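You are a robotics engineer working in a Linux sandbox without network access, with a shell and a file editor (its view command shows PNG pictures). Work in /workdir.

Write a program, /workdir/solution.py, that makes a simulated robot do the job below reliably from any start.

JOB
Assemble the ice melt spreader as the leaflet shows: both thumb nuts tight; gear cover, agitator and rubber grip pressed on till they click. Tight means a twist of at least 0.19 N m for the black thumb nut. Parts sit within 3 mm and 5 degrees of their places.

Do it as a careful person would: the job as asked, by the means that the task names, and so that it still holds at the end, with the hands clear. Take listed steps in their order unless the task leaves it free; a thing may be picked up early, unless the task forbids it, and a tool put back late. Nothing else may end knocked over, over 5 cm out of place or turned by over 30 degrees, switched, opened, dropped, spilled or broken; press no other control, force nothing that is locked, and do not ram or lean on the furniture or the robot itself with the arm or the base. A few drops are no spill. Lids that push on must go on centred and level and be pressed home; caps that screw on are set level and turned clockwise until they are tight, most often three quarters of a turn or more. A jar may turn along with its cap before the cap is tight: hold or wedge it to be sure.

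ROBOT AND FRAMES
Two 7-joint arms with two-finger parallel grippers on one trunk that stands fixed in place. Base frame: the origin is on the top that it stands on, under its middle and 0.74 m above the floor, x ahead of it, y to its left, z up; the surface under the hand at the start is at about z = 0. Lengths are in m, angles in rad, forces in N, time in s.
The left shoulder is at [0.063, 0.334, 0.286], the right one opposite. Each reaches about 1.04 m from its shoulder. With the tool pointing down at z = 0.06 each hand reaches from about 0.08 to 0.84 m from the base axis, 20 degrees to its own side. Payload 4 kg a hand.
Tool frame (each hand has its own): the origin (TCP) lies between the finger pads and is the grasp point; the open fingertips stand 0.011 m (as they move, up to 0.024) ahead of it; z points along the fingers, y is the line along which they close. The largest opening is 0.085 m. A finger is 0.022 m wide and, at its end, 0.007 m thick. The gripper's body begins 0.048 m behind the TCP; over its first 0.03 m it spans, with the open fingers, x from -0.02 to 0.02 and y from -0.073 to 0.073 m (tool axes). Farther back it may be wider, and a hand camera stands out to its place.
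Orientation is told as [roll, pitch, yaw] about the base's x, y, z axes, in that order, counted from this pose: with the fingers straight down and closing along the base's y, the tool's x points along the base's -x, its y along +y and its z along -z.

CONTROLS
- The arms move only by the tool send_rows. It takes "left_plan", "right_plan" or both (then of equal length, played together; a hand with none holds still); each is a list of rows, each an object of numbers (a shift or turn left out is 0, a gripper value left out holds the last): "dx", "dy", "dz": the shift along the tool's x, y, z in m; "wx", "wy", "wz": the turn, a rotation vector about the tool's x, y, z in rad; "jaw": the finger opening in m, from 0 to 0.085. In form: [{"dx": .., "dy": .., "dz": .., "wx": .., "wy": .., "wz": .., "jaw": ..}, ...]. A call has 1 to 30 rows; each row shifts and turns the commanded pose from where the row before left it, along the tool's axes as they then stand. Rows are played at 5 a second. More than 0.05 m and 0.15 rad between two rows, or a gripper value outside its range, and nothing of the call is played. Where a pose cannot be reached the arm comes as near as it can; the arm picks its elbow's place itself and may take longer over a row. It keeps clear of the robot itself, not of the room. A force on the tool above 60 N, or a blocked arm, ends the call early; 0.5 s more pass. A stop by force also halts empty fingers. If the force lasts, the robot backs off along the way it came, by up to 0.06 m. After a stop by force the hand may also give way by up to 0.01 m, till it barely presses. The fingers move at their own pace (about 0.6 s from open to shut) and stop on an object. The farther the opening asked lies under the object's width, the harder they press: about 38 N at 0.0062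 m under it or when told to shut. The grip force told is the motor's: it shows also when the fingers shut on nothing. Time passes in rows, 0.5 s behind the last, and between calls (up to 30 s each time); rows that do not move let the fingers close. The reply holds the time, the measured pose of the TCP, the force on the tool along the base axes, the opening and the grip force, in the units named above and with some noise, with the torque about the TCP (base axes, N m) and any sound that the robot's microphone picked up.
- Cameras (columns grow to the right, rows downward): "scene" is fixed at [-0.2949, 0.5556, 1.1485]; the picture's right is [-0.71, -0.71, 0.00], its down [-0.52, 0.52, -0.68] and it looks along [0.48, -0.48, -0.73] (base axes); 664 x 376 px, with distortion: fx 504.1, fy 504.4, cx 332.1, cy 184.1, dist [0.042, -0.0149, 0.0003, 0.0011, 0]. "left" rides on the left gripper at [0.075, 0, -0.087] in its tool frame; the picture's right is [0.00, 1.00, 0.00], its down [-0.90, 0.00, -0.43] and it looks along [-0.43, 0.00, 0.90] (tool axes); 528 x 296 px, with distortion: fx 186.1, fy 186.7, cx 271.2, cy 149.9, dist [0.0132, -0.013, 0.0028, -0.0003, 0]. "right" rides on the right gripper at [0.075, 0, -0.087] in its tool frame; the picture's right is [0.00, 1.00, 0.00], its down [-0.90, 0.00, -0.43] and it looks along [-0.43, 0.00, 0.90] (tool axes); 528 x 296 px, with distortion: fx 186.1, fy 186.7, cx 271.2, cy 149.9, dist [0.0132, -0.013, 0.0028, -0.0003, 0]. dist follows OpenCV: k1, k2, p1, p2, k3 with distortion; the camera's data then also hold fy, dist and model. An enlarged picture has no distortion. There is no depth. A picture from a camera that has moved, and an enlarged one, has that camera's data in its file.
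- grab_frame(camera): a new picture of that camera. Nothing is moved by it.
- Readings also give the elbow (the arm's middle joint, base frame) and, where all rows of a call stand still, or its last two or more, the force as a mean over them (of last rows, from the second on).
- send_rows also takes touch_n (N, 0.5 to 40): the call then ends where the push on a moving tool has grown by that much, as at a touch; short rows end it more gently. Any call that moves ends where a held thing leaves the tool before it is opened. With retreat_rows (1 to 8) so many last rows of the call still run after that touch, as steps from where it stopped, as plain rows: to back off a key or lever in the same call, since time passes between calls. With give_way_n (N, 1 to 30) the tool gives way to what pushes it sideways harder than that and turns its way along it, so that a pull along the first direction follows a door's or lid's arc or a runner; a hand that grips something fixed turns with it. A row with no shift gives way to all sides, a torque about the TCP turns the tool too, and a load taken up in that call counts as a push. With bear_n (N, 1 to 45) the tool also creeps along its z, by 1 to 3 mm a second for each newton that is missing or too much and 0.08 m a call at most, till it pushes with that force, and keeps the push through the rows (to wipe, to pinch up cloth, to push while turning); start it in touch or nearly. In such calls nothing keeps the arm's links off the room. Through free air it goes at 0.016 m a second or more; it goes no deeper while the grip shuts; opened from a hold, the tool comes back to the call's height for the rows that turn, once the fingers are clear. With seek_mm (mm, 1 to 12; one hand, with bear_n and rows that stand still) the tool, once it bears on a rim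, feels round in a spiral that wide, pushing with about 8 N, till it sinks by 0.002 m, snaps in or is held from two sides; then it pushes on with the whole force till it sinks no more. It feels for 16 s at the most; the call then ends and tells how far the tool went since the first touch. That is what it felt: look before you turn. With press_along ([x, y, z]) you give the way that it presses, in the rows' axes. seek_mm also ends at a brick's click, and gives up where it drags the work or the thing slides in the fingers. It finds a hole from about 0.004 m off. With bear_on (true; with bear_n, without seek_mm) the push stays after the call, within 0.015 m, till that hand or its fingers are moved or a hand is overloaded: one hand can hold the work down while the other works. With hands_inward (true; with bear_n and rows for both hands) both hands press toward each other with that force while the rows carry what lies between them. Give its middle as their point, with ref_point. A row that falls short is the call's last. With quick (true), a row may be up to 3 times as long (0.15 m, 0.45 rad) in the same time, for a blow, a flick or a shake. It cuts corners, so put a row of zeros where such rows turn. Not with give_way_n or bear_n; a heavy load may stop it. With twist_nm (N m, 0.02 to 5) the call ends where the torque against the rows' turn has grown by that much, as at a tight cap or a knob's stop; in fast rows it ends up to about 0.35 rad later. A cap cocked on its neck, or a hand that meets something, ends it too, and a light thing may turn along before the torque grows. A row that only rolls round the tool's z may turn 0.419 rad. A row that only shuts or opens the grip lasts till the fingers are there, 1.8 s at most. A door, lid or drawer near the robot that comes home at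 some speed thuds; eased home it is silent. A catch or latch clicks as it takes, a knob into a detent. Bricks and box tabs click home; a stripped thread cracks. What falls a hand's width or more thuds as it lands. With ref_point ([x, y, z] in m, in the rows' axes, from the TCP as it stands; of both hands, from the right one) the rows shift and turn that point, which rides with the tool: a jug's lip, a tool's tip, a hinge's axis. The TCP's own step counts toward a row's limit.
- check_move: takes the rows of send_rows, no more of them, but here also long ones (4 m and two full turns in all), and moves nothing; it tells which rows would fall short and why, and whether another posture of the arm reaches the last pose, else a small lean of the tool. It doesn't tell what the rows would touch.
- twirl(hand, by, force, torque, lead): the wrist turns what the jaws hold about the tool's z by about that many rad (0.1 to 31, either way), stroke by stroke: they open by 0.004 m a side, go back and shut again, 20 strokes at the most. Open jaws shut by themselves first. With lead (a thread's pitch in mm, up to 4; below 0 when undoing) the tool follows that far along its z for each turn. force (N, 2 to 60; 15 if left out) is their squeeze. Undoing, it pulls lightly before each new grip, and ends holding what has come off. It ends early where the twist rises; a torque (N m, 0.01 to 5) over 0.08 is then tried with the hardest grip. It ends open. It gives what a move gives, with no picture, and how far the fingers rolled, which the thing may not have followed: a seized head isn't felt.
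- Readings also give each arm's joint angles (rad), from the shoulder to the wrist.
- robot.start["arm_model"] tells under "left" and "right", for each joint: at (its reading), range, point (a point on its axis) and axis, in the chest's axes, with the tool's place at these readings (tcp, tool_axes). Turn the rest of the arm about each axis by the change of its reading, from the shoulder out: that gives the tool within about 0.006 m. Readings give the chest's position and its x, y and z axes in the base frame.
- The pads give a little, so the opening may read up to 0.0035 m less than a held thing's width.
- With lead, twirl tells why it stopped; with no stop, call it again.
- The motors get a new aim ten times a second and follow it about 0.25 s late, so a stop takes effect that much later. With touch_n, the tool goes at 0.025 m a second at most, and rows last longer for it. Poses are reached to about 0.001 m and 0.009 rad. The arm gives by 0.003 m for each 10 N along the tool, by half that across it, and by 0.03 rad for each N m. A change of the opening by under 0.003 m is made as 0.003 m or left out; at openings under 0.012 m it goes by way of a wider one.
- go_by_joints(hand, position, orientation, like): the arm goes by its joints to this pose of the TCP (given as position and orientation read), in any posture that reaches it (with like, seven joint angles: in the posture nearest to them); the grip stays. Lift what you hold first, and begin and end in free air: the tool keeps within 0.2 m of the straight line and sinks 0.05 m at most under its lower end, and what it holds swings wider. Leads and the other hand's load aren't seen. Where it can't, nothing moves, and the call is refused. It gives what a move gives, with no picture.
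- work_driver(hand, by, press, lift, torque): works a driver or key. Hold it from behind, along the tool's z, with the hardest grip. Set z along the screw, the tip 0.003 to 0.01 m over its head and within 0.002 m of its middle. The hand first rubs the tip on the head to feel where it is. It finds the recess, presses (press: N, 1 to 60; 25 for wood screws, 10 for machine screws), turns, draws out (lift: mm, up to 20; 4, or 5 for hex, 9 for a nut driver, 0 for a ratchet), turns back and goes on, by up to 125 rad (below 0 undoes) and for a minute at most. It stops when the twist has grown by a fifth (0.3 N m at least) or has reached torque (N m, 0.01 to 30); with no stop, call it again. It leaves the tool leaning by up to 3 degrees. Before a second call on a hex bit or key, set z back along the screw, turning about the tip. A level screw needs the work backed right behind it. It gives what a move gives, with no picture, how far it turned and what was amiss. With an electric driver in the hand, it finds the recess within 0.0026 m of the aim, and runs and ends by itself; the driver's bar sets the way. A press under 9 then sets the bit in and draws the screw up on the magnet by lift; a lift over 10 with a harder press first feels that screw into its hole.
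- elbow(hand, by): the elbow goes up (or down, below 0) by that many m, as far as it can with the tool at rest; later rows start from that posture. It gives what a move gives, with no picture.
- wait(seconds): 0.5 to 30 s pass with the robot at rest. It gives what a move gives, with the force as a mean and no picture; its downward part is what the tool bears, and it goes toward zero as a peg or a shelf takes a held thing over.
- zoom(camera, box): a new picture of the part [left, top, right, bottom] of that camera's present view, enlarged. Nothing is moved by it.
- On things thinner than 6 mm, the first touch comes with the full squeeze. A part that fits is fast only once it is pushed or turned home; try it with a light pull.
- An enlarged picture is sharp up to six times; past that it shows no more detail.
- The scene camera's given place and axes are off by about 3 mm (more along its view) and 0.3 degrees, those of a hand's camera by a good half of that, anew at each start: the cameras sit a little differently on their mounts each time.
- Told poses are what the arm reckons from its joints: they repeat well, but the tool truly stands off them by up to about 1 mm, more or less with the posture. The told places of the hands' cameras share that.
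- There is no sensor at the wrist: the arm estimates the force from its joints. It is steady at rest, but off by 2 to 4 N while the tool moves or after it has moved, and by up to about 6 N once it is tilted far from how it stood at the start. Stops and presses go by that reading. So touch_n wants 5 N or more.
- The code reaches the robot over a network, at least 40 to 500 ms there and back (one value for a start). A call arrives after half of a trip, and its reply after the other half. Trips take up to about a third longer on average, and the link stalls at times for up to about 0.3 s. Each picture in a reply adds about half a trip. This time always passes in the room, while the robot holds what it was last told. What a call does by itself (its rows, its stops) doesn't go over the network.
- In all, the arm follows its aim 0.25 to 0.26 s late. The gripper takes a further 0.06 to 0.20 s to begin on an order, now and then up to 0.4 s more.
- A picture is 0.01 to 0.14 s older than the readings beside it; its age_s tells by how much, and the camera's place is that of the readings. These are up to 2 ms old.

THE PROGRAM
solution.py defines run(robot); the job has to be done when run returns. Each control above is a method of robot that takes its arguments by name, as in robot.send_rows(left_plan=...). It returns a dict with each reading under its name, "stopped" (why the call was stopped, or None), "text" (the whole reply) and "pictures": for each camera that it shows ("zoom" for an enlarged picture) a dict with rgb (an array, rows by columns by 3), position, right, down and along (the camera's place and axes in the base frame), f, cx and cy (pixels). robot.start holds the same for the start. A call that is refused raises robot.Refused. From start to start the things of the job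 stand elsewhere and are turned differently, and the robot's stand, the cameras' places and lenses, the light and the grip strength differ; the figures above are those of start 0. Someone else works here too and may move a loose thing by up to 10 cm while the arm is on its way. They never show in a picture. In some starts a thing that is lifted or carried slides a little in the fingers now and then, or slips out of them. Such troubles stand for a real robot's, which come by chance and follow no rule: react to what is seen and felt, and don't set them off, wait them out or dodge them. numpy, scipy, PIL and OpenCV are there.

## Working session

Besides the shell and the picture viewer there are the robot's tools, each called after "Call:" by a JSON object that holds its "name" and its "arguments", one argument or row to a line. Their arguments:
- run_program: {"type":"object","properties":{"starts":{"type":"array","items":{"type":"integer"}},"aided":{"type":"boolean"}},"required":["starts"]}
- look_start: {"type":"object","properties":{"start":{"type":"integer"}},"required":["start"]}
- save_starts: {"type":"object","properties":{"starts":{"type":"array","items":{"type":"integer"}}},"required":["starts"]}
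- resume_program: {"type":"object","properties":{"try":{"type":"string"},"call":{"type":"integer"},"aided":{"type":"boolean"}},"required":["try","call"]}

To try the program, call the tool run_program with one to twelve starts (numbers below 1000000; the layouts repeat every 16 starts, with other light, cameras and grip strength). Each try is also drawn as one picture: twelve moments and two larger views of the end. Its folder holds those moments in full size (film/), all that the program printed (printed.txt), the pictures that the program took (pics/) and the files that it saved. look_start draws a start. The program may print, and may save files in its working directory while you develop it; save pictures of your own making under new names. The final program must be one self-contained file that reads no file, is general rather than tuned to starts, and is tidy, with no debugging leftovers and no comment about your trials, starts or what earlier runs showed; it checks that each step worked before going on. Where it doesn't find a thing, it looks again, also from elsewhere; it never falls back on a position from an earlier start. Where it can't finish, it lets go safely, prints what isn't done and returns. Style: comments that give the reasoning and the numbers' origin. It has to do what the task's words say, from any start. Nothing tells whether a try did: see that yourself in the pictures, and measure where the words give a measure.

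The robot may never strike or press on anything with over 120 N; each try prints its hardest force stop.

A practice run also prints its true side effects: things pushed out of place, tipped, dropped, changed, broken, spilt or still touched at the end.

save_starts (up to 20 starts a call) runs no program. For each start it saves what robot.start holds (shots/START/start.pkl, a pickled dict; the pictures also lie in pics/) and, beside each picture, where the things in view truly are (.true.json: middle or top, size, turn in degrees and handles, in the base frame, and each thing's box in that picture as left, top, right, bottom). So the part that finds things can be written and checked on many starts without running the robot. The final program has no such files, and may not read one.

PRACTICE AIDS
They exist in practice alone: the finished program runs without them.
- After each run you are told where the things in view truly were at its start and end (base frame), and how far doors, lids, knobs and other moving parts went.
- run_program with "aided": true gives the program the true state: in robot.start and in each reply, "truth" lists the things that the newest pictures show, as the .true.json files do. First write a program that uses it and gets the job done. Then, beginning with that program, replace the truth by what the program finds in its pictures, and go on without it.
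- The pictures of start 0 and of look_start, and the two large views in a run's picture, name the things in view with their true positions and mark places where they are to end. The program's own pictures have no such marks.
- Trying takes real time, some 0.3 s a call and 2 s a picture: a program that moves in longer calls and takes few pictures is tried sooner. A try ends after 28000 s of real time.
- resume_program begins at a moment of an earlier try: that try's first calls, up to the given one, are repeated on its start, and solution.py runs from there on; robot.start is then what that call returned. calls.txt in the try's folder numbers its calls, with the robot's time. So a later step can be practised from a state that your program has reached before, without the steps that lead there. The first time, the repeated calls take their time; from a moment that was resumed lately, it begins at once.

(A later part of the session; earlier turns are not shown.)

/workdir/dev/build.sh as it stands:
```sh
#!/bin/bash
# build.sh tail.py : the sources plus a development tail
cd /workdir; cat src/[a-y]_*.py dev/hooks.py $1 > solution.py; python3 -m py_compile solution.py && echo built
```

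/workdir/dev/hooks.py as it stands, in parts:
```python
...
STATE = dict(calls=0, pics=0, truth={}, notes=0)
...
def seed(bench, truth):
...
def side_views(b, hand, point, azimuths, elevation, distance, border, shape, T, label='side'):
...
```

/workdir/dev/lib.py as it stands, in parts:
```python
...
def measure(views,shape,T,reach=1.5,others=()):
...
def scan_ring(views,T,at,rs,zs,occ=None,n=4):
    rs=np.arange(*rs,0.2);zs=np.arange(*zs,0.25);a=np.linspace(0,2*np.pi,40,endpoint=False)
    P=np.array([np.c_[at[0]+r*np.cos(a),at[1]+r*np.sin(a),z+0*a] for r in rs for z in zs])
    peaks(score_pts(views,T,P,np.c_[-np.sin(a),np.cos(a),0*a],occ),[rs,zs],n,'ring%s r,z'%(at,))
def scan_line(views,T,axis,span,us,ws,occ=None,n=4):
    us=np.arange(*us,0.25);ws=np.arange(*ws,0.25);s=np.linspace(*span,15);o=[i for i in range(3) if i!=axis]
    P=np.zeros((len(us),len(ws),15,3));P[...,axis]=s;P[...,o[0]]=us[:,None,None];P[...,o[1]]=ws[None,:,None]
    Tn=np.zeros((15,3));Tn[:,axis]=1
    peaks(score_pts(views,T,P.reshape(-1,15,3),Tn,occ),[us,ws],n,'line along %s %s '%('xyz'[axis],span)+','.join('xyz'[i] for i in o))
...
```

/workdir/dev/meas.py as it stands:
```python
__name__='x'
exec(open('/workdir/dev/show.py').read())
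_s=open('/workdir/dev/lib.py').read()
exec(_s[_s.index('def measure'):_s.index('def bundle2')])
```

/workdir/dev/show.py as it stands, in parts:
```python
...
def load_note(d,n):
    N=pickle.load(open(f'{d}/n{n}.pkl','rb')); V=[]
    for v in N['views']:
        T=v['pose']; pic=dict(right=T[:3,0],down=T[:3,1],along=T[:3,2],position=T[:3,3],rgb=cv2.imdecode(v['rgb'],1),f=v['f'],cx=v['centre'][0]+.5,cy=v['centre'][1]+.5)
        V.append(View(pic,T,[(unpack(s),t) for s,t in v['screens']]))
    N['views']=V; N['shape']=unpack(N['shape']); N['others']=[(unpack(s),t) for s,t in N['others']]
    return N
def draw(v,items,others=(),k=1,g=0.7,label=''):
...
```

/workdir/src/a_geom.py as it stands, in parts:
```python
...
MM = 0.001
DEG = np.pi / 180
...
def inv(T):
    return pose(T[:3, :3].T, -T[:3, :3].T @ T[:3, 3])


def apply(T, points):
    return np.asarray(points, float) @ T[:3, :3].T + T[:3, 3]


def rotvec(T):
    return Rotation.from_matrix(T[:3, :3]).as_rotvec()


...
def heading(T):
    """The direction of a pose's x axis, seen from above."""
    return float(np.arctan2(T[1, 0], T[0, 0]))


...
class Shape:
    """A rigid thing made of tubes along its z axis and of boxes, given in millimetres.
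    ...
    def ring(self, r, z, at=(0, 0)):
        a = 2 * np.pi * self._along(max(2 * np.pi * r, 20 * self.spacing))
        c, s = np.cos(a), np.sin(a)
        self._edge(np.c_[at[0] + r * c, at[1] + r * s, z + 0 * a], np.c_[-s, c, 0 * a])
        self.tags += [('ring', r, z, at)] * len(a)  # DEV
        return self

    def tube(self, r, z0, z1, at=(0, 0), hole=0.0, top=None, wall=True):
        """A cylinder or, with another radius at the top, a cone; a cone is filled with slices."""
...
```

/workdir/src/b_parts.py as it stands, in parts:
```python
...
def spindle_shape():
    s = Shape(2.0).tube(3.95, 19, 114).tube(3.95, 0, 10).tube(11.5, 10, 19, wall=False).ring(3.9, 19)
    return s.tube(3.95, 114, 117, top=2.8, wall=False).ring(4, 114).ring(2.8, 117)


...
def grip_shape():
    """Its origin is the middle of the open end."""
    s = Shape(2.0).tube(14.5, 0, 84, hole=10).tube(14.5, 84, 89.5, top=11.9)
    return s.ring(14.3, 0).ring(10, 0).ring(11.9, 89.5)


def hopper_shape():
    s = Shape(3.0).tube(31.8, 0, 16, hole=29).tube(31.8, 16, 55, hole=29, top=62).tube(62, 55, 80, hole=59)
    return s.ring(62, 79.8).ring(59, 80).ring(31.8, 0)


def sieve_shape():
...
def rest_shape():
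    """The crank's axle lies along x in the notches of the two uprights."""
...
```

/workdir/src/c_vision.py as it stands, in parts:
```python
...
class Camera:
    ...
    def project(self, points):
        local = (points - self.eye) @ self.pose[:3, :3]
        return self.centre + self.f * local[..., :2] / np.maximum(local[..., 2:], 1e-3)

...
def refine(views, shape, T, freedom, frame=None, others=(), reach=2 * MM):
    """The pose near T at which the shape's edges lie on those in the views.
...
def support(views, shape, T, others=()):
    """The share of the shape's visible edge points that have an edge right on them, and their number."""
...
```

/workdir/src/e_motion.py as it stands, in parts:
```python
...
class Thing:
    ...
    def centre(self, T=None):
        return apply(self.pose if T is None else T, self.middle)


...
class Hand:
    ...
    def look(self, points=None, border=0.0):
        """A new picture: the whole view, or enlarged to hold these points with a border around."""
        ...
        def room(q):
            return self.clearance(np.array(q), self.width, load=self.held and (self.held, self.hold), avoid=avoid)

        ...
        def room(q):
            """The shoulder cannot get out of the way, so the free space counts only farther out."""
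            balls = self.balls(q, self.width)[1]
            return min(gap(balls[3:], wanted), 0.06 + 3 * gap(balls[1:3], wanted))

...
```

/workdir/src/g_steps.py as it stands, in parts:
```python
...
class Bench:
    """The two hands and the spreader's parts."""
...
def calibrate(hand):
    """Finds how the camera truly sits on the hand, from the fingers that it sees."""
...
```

Call:
{"name": "resume_program", "arguments": {
  "try": "022_start34",
  "call": 247,
  "aided": true
}}

```text
start 34: the program ran to its end; ended at 731 s after 57 calls; force stops 0; side effects: spread body is still touched; picture: runs/024_start34/film.png
truly, at the start (base frame, m): spreader body middle [0.373, -0.178, 0.061], turned 136.0 degrees; gear spindle middle [0.338, 0.029, 0.064], turned -47.0 degrees; gear crank middle [0.445, -0.347, 0.025], turned 31.0 degrees; spinner disc middle [0.071, 0.172, 0.011], turned -86.0 degrees; hopper deck middle [0.218, 0.238, 0.009], turned 158.0 degrees; flow disc middle [0.075, -0.097, 0.01], turned -39.0 degrees; hopper middle [0.688, -0.429, 0.04], turned 83.0 degrees; lump sieve middle [0.49, -0.629, 0.012], turned 161.0 degrees; gear cover middle [0.217, -0.021, 0.018], turned 88.0 degrees; black thumb nut middle [0.099, -0.188, 0.008], turned 57.0 degrees; black thumb nut middle [0.142, -0.063, 0.008], turned 25.0 degrees; agitator middle [0.369, -0.409, 0.009], turned -137.0 degrees; rubber grip middle [0.219, -0.361, 0.015], turned 10.0 degrees; spreader leaflet middle [0.526, 0.064, 0.133], turned -47.0 degrees; spindle holder middle [0.338, 0.029, 0.008], turned -47.0 degrees; crank rest middle [0.606, -0.238, 0.027], turned -45.0 degrees
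truly, at the end (base frame, m): spreader body middle [0.376, -0.178, 0.061], turned 133.0 degrees; gear spindle middle [0.359, -0.159, 0.084], turned 118.0 degrees; gear crank middle [0.318, -0.115, 0.038], turned 133.0 degrees; spinner disc middle [0.358, -0.159, 0.097], turned 43.0 degrees; hopper deck middle [0.359, -0.159, 0.119], turned -48.0 degrees; flow disc middle [0.075, -0.097, 0.01], turned -39.0 degrees; hopper middle [0.688, -0.429, 0.04], turned 83.0 degrees; lump sieve middle [0.49, -0.629, 0.012], turned 161.0 degrees; gear cover middle [0.354, -0.154, 0.068], turned 132.0 degrees; black thumb nut middle [0.423, -0.17, 0.121], turned 57.0 degrees; black thumb nut middle [0.142, -0.063, 0.008], turned 25.0 degrees; agitator middle [0.369, -0.409, 0.009], turned -137.0 degrees; rubber grip middle [0.219, -0.361, 0.015], turned 10.0 degrees; spreader leaflet middle [0.526, 0.064, 0.133], turned -47.0 degrees; spindle holder middle [0.337, 0.029, 0.008], turned -47.0 degrees
[(np.float64(0.0092), -60, 0), (np.float64(0.0092), -60, 345), (np.float64(0.0092), -60, 330), (np.float64(0.0092), -60, 315), (np.float64(0.0092), 60, 150), (np.float64(0.0092), -60, 300)]
held 0.0181
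0   0.07 0.914 [-0.7, 1.7] 0.0253 (133.0, -65.0)
1   0.22 0.875 [0.2, 1.1] 0.0253 (133.0, -66.0)
2   0.08 0.834 [0.0, 1.3] 0.0253 (133.0, -68.0)
3   0.22 0.798 [0.4, 1.3] 0.0253 (133.0, -69.0)
4   0.12 0.758 [0.1, 1.9] 0.0256 (133.0, -71.0)
5   0.36 0.714 [0.7, 1.5] 0.0256 (133.0, -72.0)
6   0.3 0.675 [0.9, 2.0] 0.0256 (133.0, -72.0)
7   0.37 0.635 [0.6, 1.6] 0.0256 (133.0, -73.0)
8   0.24 0.593 [0.9, 1.5] 0.026 (133.0, -73.0)
9   0.2 0.555 [0.8, 2.0] 0.026 (133.0, -74.0)
10   0.18 0.511 [2.3, 1.8] 0.026 (133.0, -74.0)
11   0.12 0.471 [-0.9, 1.6] 0.026 (133.0, -74.0)
12   0.01 0.433 [-0.2, 1.4] 0.026 (133.0, -74.0)
13   -0.07 0.391 [-0.9, 0.7] 0.0256 (133.0, -74.0)
14   -0.06 0.351 [1.1, 0.5] 0.0256 (133.0, -74.0)
15   -0.05 0.306 [0.6, 0.2] 0.0256 (133.0, -74.0)
16   0.06 0.272 [2.0, 0.3] 0.0253 (133.0, -74.0)
17   0.06 0.232 [0.0, 1.5] 0.0253 (133.0, -74.0)
18   0.16 0.192 [0.9, 1.0] 0.0253 (133.0, -75.0)
19   0.04 0.153 [0.5, 0.9] 0.0256 (133.0, -75.0)
20   0.13 0.115 [0.7, 1.5] 0.0256 (133.0, -76.0)
21   0.23 0.075 [0.3, 1.2] 0.0256 (133.0, -76.0)
[-0.17, 0.05, 0.19] [-0.3, -0.01, -0.08] (133.0, -76.0)
```

```bash
cd /workdir && cat > /tmp/t.py <<'EOF'
def run(robot):
    b = STATE['bench'] = Bench(robot); seed(b, robot.start['truth'])
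    for hand in b.hands: calibrate(hand)
    P = {t.name: t for t in b.room.things}
    for name, dist, border in (('gear spindle', .2, .07), ('black thumb nut', .15, .018), ('rubber grip', .18, .05), ('hopper', .24, .075), ('lump sieve', .2, .065), ('crank rest', .18, .04), ('flow disc', .15, .028)):
        t = P[name]; c = t.centre(); h = b.hands[0] if c[1] > -0.15 else b.hands[1]
        side_views(b, h, c, (90, 150, 210, 270), 28, dist, border, t.shape, t.pose, name)
        side_views(b, h, c, (120, 240), 65, dist, border, t.shape, t.pose, name)
    t = P['spreader leaflet']; h = b.hands[0]
    side_views(b, h, t.centre(), (heading(t.pose) / DEG + 180,), 35, .33, .15, t.shape, t.pose, 'leaflet')
    for dy in (-.14, 0, .14):
        for dz in (-.06, .06):
            v = h.look(apply(t.pose, (dz * .65, dy, .13 + dz)), .06); cv2.imwrite(f'leaf_{dy}_{dz}.png', v.rgb[:, :, ::-1])
EOF
dev/build.sh /tmp/t.py
```

```text
built
```

Call:
{"name": "run_program", "arguments": {
  "starts": [34],
  "aided": true
}}

```text
start 34: the program ran to its end; ended at 268 s after 110 calls; force stops 0; side effects: none; picture: runs/025_start34/film.png
truly, at the start (base frame, m): spreader body middle [0.373, -0.178, 0.061], turned 136.0 degrees; gear spindle middle [0.338, 0.029, 0.064], turned -47.0 degrees; gear crank middle [0.445, -0.347, 0.025], turned 31.0 degrees; spinner disc middle [0.071, 0.172, 0.011], turned -86.0 degrees; hopper deck middle [0.218, 0.238, 0.009], turned 158.0 degrees; flow disc middle [0.075, -0.097, 0.01], turned -39.0 degrees; hopper middle [0.688, -0.429, 0.04], turned 83.0 degrees; lump sieve middle [0.49, -0.629, 0.012], turned 161.0 degrees; gear cover middle [0.217, -0.021, 0.018], turned 88.0 degrees; black thumb nut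 middle [0.099, -0.188, 0.008], turned 57.0 degrees; black thumb nut middle [0.142, -0.063, 0.008], turned 25.0 degrees; agitator middle [0.369, -0.409, 0.009], turned -137.0 degrees; rubber grip middle [0.219, -0.361, 0.015], turned 10.0 degrees; spreader leaflet middle [0.526, 0.064, 0.133], turned -47.0 degrees; spindle holder middle [0.338, 0.029, 0.008], turned -47.0 degrees; crank rest middle [0.606, -0.238, 0.027], turned -45.0 degrees
truly, at the end (base frame, m): spreader body middle [0.373, -0.178, 0.061], turned 136.0 degrees; gear spindle middle [0.338, 0.029, 0.064], turned -47.0 degrees; gear crank middle [0.445, -0.347, 0.025], turned 31.0 degrees; spinner disc middle [0.071, 0.172, 0.011], turned -86.0 degrees; hopper deck middle [0.218, 0.238, 0.009], turned 158.0 degrees; flow disc middle [0.075, -0.097, 0.01], turned -39.0 degrees; hopper middle [0.688, -0.429, 0.04], turned 83.0 degrees; lump sieve middle [0.49, -0.629, 0.012], turned 161.0 degrees; gear cover middle [0.217, -0.021, 0.018], turned 88.0 degrees; black thumb nut middle [0.099, -0.188, 0.008], turned 57.0 degrees; black thumb nut middle [0.142, -0.063, 0.008], turned 25.0 degrees; agitator middle [0.369, -0.409, 0.009], turned -137.0 degrees; rubber grip middle [0.219, -0.361, 0.015], turned 10.0 degrees; crank rest middle [0.606, -0.238, 0.027], turned -45.0 degrees; spreader leaflet middle [0.526, 0.064, 0.133], turned -47.0 degrees; spindle holder middle [0.338, 0.029, 0.008], turned -47.0 degrees
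gear spindle 2 views
gear spindle 2 views
black thumb nut 0 views
black thumb nut 1 views
rubber grip 2 views
rubber grip 0 views
hopper 4 views
hopper 2 views
lump sieve 3 views
lump sieve 2 views
crank rest 2 views
crank rest 2 views
flow disc 0 views
flow disc 0 views
leaflet 1 views
```

```bash
cd /workdir && python3 - <<'EOF'
import cv2,numpy as np
d='runs/025_start34/'
rows=[np.hstack([cv2.imread(d+f'leaf_{dy}_{dz}.png') for dy in (.14,0,-.14)]) for dz in (.06,-.06)]
cv2.imwrite('/tmp/b.png',np.vstack(rows))
EOF
grep "^n" runs/025_start34/log.txt | cut -d' ' -f1-3 | tr '\n' ';'; python3 dev/show.py 34 4 0.85 3 6 7 9:0 9:1 10:0 11:0 12:0 13:0 14:0
```

```text
n1 pads s1.00;n2 pads s1.00;n3 gear spindle;n4 gear spindle;n5 black thumb;n6 black thumb;n7 rubber grip;n8 rubber grip;n9 hopper s0.00;n10 hopper s0.00;n11 lump sieve;n12 lump sieve;n13 crank rest;n14 crank rest;n15 flow disc;n16 flow disc;n17 leaflet s0.00;
```

View /tmp/b.png

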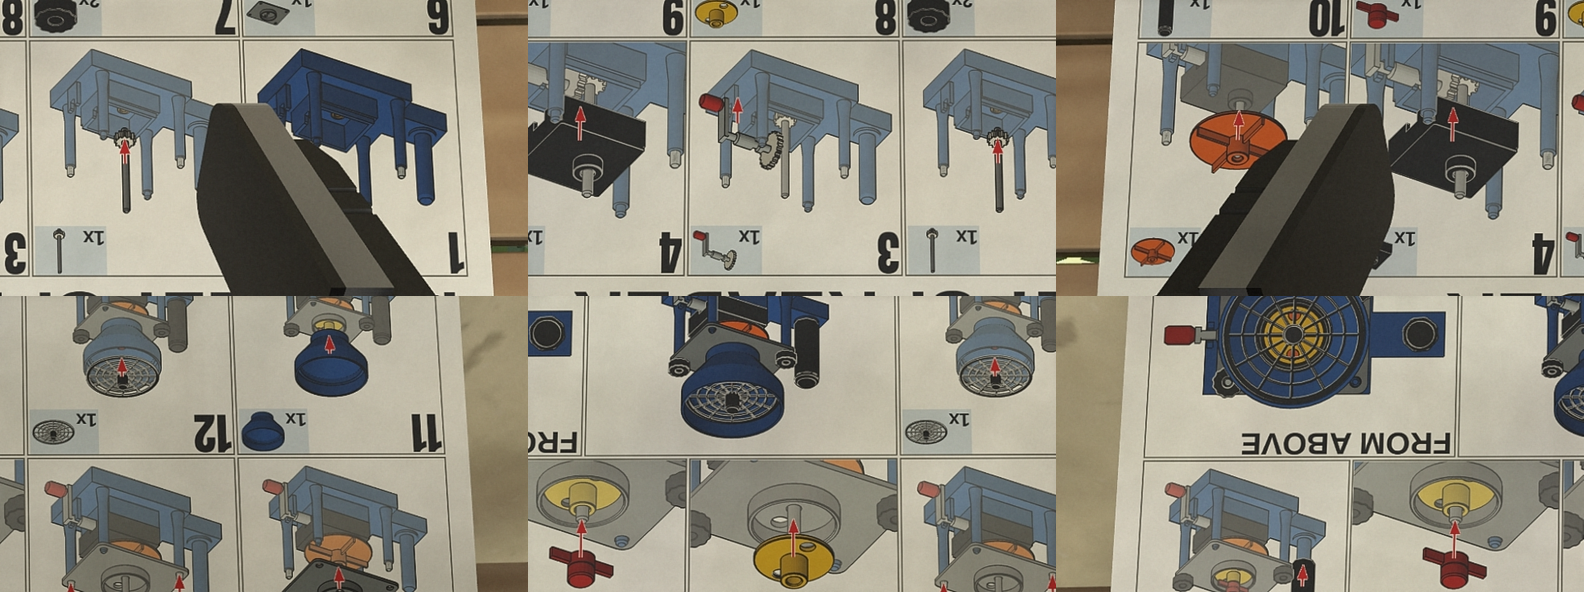

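View /tmp/a.png

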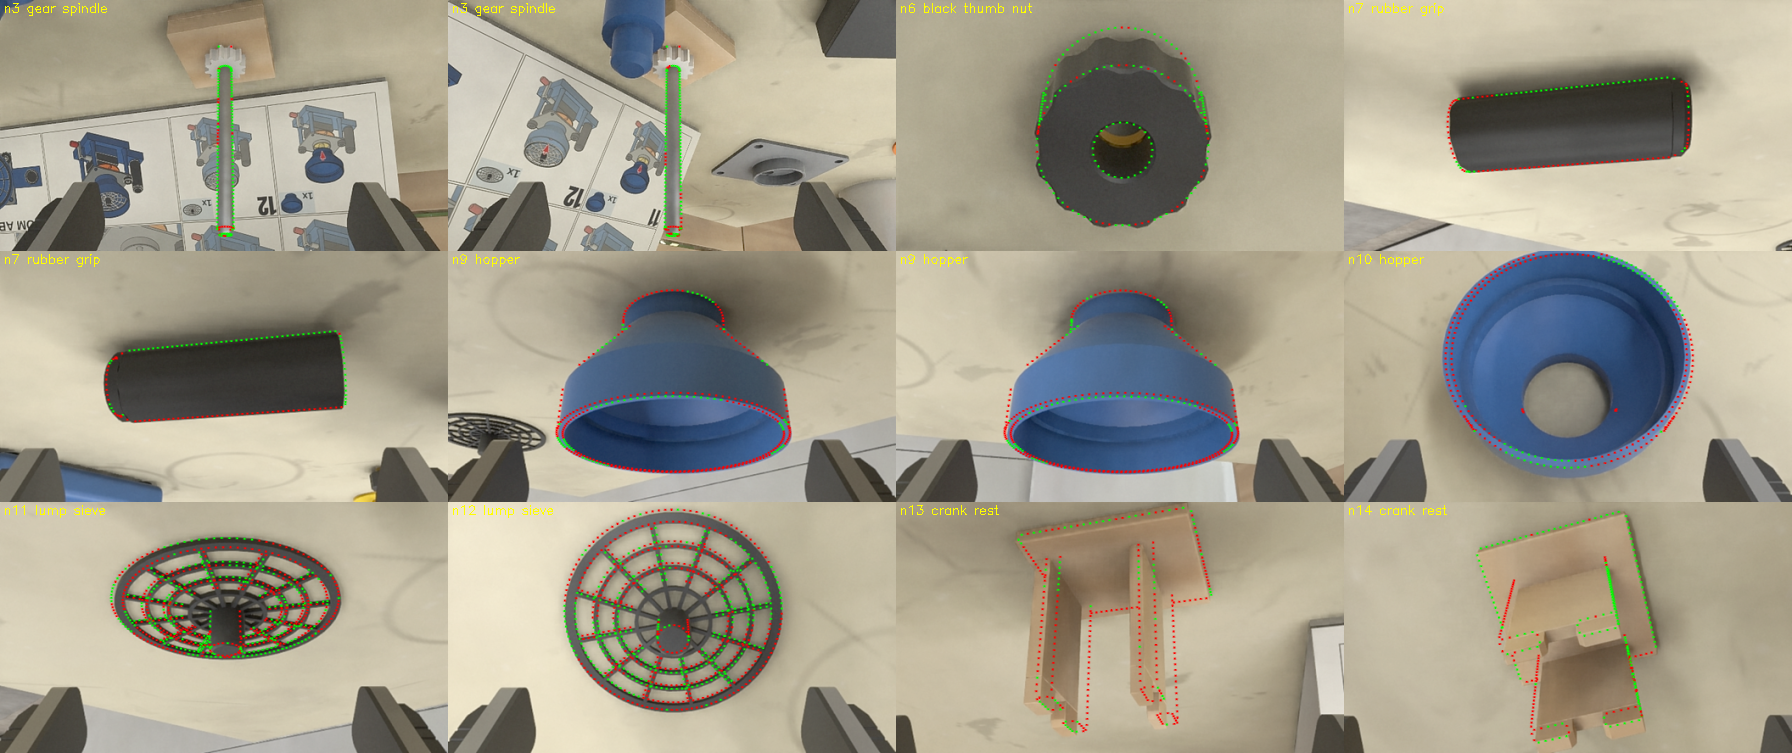

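```bash
cd /workdir && cat > /tmp/m.py <<'EOF'
exec(open('/workdir/dev/meas.py').read())
d='/workdir/runs/025_start34'
def get(ns,shape,free=(3*MM,3*MM,1*MM,.003,.003,.1)):
    V=[v for n in ns for v in load_note(d,n)['views']]; T0=load_note(d,ns[0])['T']
    T=refine(V,shape,T0,free,reach=3*MM); print(np.round((T-T0)[:3,3]/MM,1),np.round(rotvec(T@inv(T0))/DEG,1),support(V,shape,T)); return V,T
print('hopper'); S=hopper_shape(); V,T=get((9,10),S); measure(V,S,T,2.5)
scan_ring(V,T,(0,0),(48,63),(44,70),None,6); scan_ring(V,T,(0,0),(26,36),(-2,24),None,6)
print('sieve'); S=sieve_shape(); V,T=get((11,12),S); measure(V,Shape(3.).ring(58,2).ring(7.6,23.6).tube(7.8,4,24),T,2)
for rr in ((50,60),(38,46),(27,35),(14,24)): scan_ring(V,T,(0,0),rr,(-1,6),None,4)
print('grip'); S=grip_shape(); V,T=get((7,),S); measure(V,S,T,2.5)
N=[load_note('/workdir/runs/020_start34',n) for n in (98,99,100)]; V=[n['views'][-1] for n in N]; T=N[0]['before']; T=refine(V,Shape(2.).tube(14.5,0,80).ring(14.3,0),T,(3*MM,3*MM,1*MM,.003,.003,.1),reach=3*MM); measure(V,S,T,2.5); scan_ring(V,T,(0,0),(9,16),(78,94),None,6)
print('rest'); S=rest_shape(); V,T=get((13,14),S)
for sp in ((6,15),(-15,-6)):
  for xs in ((-20,-4),(10,26)): scan_line(V,T,1,sp,xs,(50,58),None,3)
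for ys in ((-22,-10),(10,22)):
  for xs in ((-20,-4),(10,26)): scan_line(V,T,2,(8,50),xs,ys,None,3)
print('spindle'); S=spindle_shape(); V,T=get((3,4),S,(3*MM,3*MM,.3*MM,.03,.03,0)); measure(V,S,T,2); scan_ring(V,T,(0,0),(2,5),(110,121),None,4); scan_ring(V,T,(0,0),(3,5),(14,24),None,3)
EOF
python3 /tmp/m.py
```

```text
hopper
[0.9 0.6 1.3] [ 0.1 -0.   0.1] (np.float64(0.7289955780164246), 1583)
ring (62) (79.8) (0,0) d 0.1 -0.0 0.1 -0.1 n 624 ok 0.82
ring (59) (80) (0,0) d 0.2 -0.0 0.2 -0.1 n 608 ok 0.75
ring (31.8) (0) (0,0) d -0.2 -0.2 -0.1 0.4 n 135 ok 0.93
wall (31.8) (0) (16) (0,0) d 0.0 0.1 0.0 0.2 n 32 ok 0.50
wall (31.8) (16) (55) (0,0) d 0.1 0.1 -0.3 0.3 n 104 ok 0.40
wall (62) (55) (80) (0,0) d 0.2 -0.0 0.0 -0.1 n 80 ok 0.95
ring(0, 0) r,z 62.2,54.5 :0.41 | 53.8,48.2 :0.36 | 57.0,47.0 :0.29 | 61.0,45.5 :0.28 | 58.6,61.5 :0.27 | 58.8,58.2 :0.26
ring(0, 0) r,z 30.8,-1.8 :0.35 | 29.8,11.8 :0.31 | 27.4,7.0 :0.24 | 26.6,8.8 :0.24 | 26.4,-2.0 :0.24 | 35.6,-0.8 :0.17
sieve
[ 0.8 -0.6 -0.4] [-0.1 -0.   0.5] (np.float64(0.6326109391124871), 3876)
ring (58) (2) (0,0) d -0.1 -0.0 -0.1 0.2 n 605 ok 0.54
ring (7.6) (23.6) (0,0) d 0.1 0.2 0.8 0.2 n 100 ok 0.46
wall (7.8) (4) (24) (0,0) d 0.2 -0.0 -0.0 0.5 n 60 ok 0.47
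ring(0, 0) r,z 58.0,4.2 :0.79 | 58.6,3.0 :0.77 | 52.8,4.2 :0.62 | 52.2,3.0 :0.60
ring(0, 0) r,z 43.4,2.5 :0.62 | 42.8,4.0 :0.62 | 41.0,4.5 :0.61 | 40.4,2.5 :0.61
ring(0, 0) r,z 31.8,4.0 :0.56 | 32.4,2.5 :0.56 | 30.2,4.5 :0.55 | 29.4,2.5 :0.53
ring(0, 0) r,z 20.6,4.2 :0.47 | 21.2,2.5 :0.44 | 23.0,-1.0 :0.25 | 14.2,-0.2 :0.15
grip
[0.8 1.2 0.7] [ 0.  -0.1 -0.8] (np.float64(0.7165354330708661), 254)
ring (14.3) (0) (0,0) d 0.6 -0.9 -0.5 -0.2 n 40 ok 0.93
ring (11.9) (89.5) (0,0) d 0.5 0.5 0.1 -0.2 n 38 ok 0.89
wall (14.5) (0) (84) (0,0) d 0.4 -0.1 0.0 0.4 n 168 ok 0.97
wall (14.5) (84) (89.5) (0,0) d 0.4 0.1 0.2 0.4 n 8 ok 0.75
ring (14.3) (0) (0,0) d 0.6 0.1 -0.3 0.4 n 58 ok 0.66
ring (11.9) (89.5) (0,0) d 0.8 -0.1 -0.7 -0.2 n 111 ok 0.28
wall (14.5) (0) (84) (0,0) d 0.4 0.1 -0.0 0.2 n 176 ok 0.83
wall (14.5) (84) (89.5) (0,0) d 0.9 0.2 0.1 0.1 n 8 ok 0.88
ring(0, 0) r,z 14.2,86.2 :0.59 | 14.6,83.0 :0.35 | 11.0,89.0 :0.31 | 13.2,90.8 :0.28 | 11.0,91.2 :0.26 | 14.0,91.5 :0.26
rest
[-0.6  0.9  1.1] [-0.2  0.   0.1] (np.float64(0.5318315377081293), 1021)
line along y (6, 15) x,z -5.2,54.0 :0.61 | -9.2,53.8 :0.47 | -10.5,50.0 :0.28
line along y (6, 15) x,z 20.8,54.0 :0.60 | 25.8,54.2 :0.44 | 17.8,51.5 :0.20
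line along y (-15, -6) x,z -5.5,54.0 :0.53 | -12.8,54.2 :0.40 | -4.2,52.2 :0.30
line along y (-15, -6) x,z 20.8,53.8 :0.68 | 25.8,54.0 :0.51 | 22.5,51.8 :0.35
line along z (8, 50) x,y -5.5,-16.0 :0.54 | -9.5,-15.8 :0.35 | -6.0,-17.8 :0.31
line along z (8, 50) x,y 20.5,-15.8 :0.72 | 25.5,-16.0 :0.51 | 20.5,-10.5 :0.42
line along z (8, 50) x,y -9.5,15.8 :0.52 | -5.2,15.5 :0.47 | -6.5,19.2 :0.39
line along z (8, 50) x,y 20.8,16.2 :0.48 | 22.2,20.8 :0.39 | 25.5,16.0 :0.38
spindle
[-0.1  0.4  0.2] [ 0.1 -0.  -0. ] (np.float64(0.8685121107266436), 578)
ring (3.9) (19) (0,0) d 0.1 -0.3 0.3 0.0 n 50 ok 0.88
ring (4) (114) (0,0) d -0.0 0.0 -0.1 0.1 n 68 ok 0.53
ring (2.8) (117) (0,0) d 0.1 -0.3 0.0 0.0 n 80 ok 0.74
wall (4) (19) (114) (0,0) d -0.0 0.0 -0.0 -0.0 n 376 ok 0.98
wall (4) (0) (10) (0,0) d -0.0 0.1 -0.0 0.0 n 4 ok 0.50
ring(0, 0) r,z 2.8,117.0 :0.37 | 3.6,120.2 :0.20 | 4.0,110.0 :0.15
ring(0, 0) r,z 4.0,19.2 :0.50 | 3.2,14.0 :0.23
```

```bash
cd /workdir && cat > /tmp/m.py <<'EOF'
exec(open('/workdir/dev/meas.py').read())
d='/workdir/runs/025_start34'
def get(ns,shape,free=(3*MM,3*MM,1*MM,.003,.003,.1)):
    V=[v for n in ns for v in load_note(d,n)['views']]; T0=load_note(d,ns[0])['T']
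    T=refine(V,shape,T0,free,reach=3*MM); return V,T
def top(v,T,z,R,k=10):
    g=np.arange(-R*k,R*k)/k; X,Y=np.meshgrid(g,-g); P=apply(T,np.stack([X,Y,X*0+z],-1).reshape(-1,3)*MM)
    im=cv2.remap(v.rgb[:,:,::-1],v.project(P).reshape(len(g),len(g),2).astype(np.float32),None,cv2.INTER_CUBIC); return cv2.resize(im,(480,480))
ims=[]
N=load_note('/workdir/runs/020_start57',6); im=top(N['views'][0],N['T'],19,16)
for r in (9,10,11,12): cv2.circle(im,(240,240),int(r*15),(0,0,255),1)
ims.append(im)
V,T=get((3,4),spindle_shape(),(3*MM,3*MM,.3*MM,.03,.03,0)); im=top(V[2],T,19,16)
for r in (9,10,11,12): cv2.circle(im,(240,240),int(r*15),(0,0,255),1)
ims.append(im)
V,T=get((9,10),hopper_shape()); S=Shape(3.).ring(58.6,58.2).ring(53.8,58).ring(53.8,48.2).ring(29.8,11.8).ring(29.6,0)
im=draw(V[4],[(S,T)],k=1.62); ims.append(im[:479].copy()); ims[-1]=cv2.resize(im,(856,480))
cv2.imwrite('/tmp/a.png',np.hstack(ims))
scan_ring(V,T,(0,0),(50,58),(54,64),None,4)
S=rest_shape(); V,T=get((13,14),S)
for xs in ((-32,-20),(22,36)): scan_line(V,T,1,(-22,22),xs,(-1,8),None,2)
for ys in ((-32,-20),(20,32)): scan_line(V,T,0,(-22,22),ys,(-1,8),None,2)
for ys in ((-8,-2),(2,8)): scan_line(V,T,0,(21,25),ys,(52,56),None,1)
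EOF
python3 /tmp/m.py
```

```text
ring(0, 0) r,z 57.8,62.0 :0.25 | 57.8,58.8 :0.24 | 54.0,58.2 :0.23 | 55.2,63.0 :0.23
line along y (-22, 22) x,z -25.2,4.5 :0.45 | -26.2,0.5 :0.26
line along y (-22, 22) x,z 22.8,1.5 :0.26 | 27.0,6.8 :0.25
line along x (-22, 22) y,z -26.2,4.5 :0.48 | -26.5,0.2 :0.42
line along x (-22, 22) y,z 25.8,5.2 :0.37 | 27.2,4.5 :0.31
line along x (21, 25) y,z -6.2,54.0 :0.56
line along x (21, 25) y,z 4.2,52.2 :0.55
```

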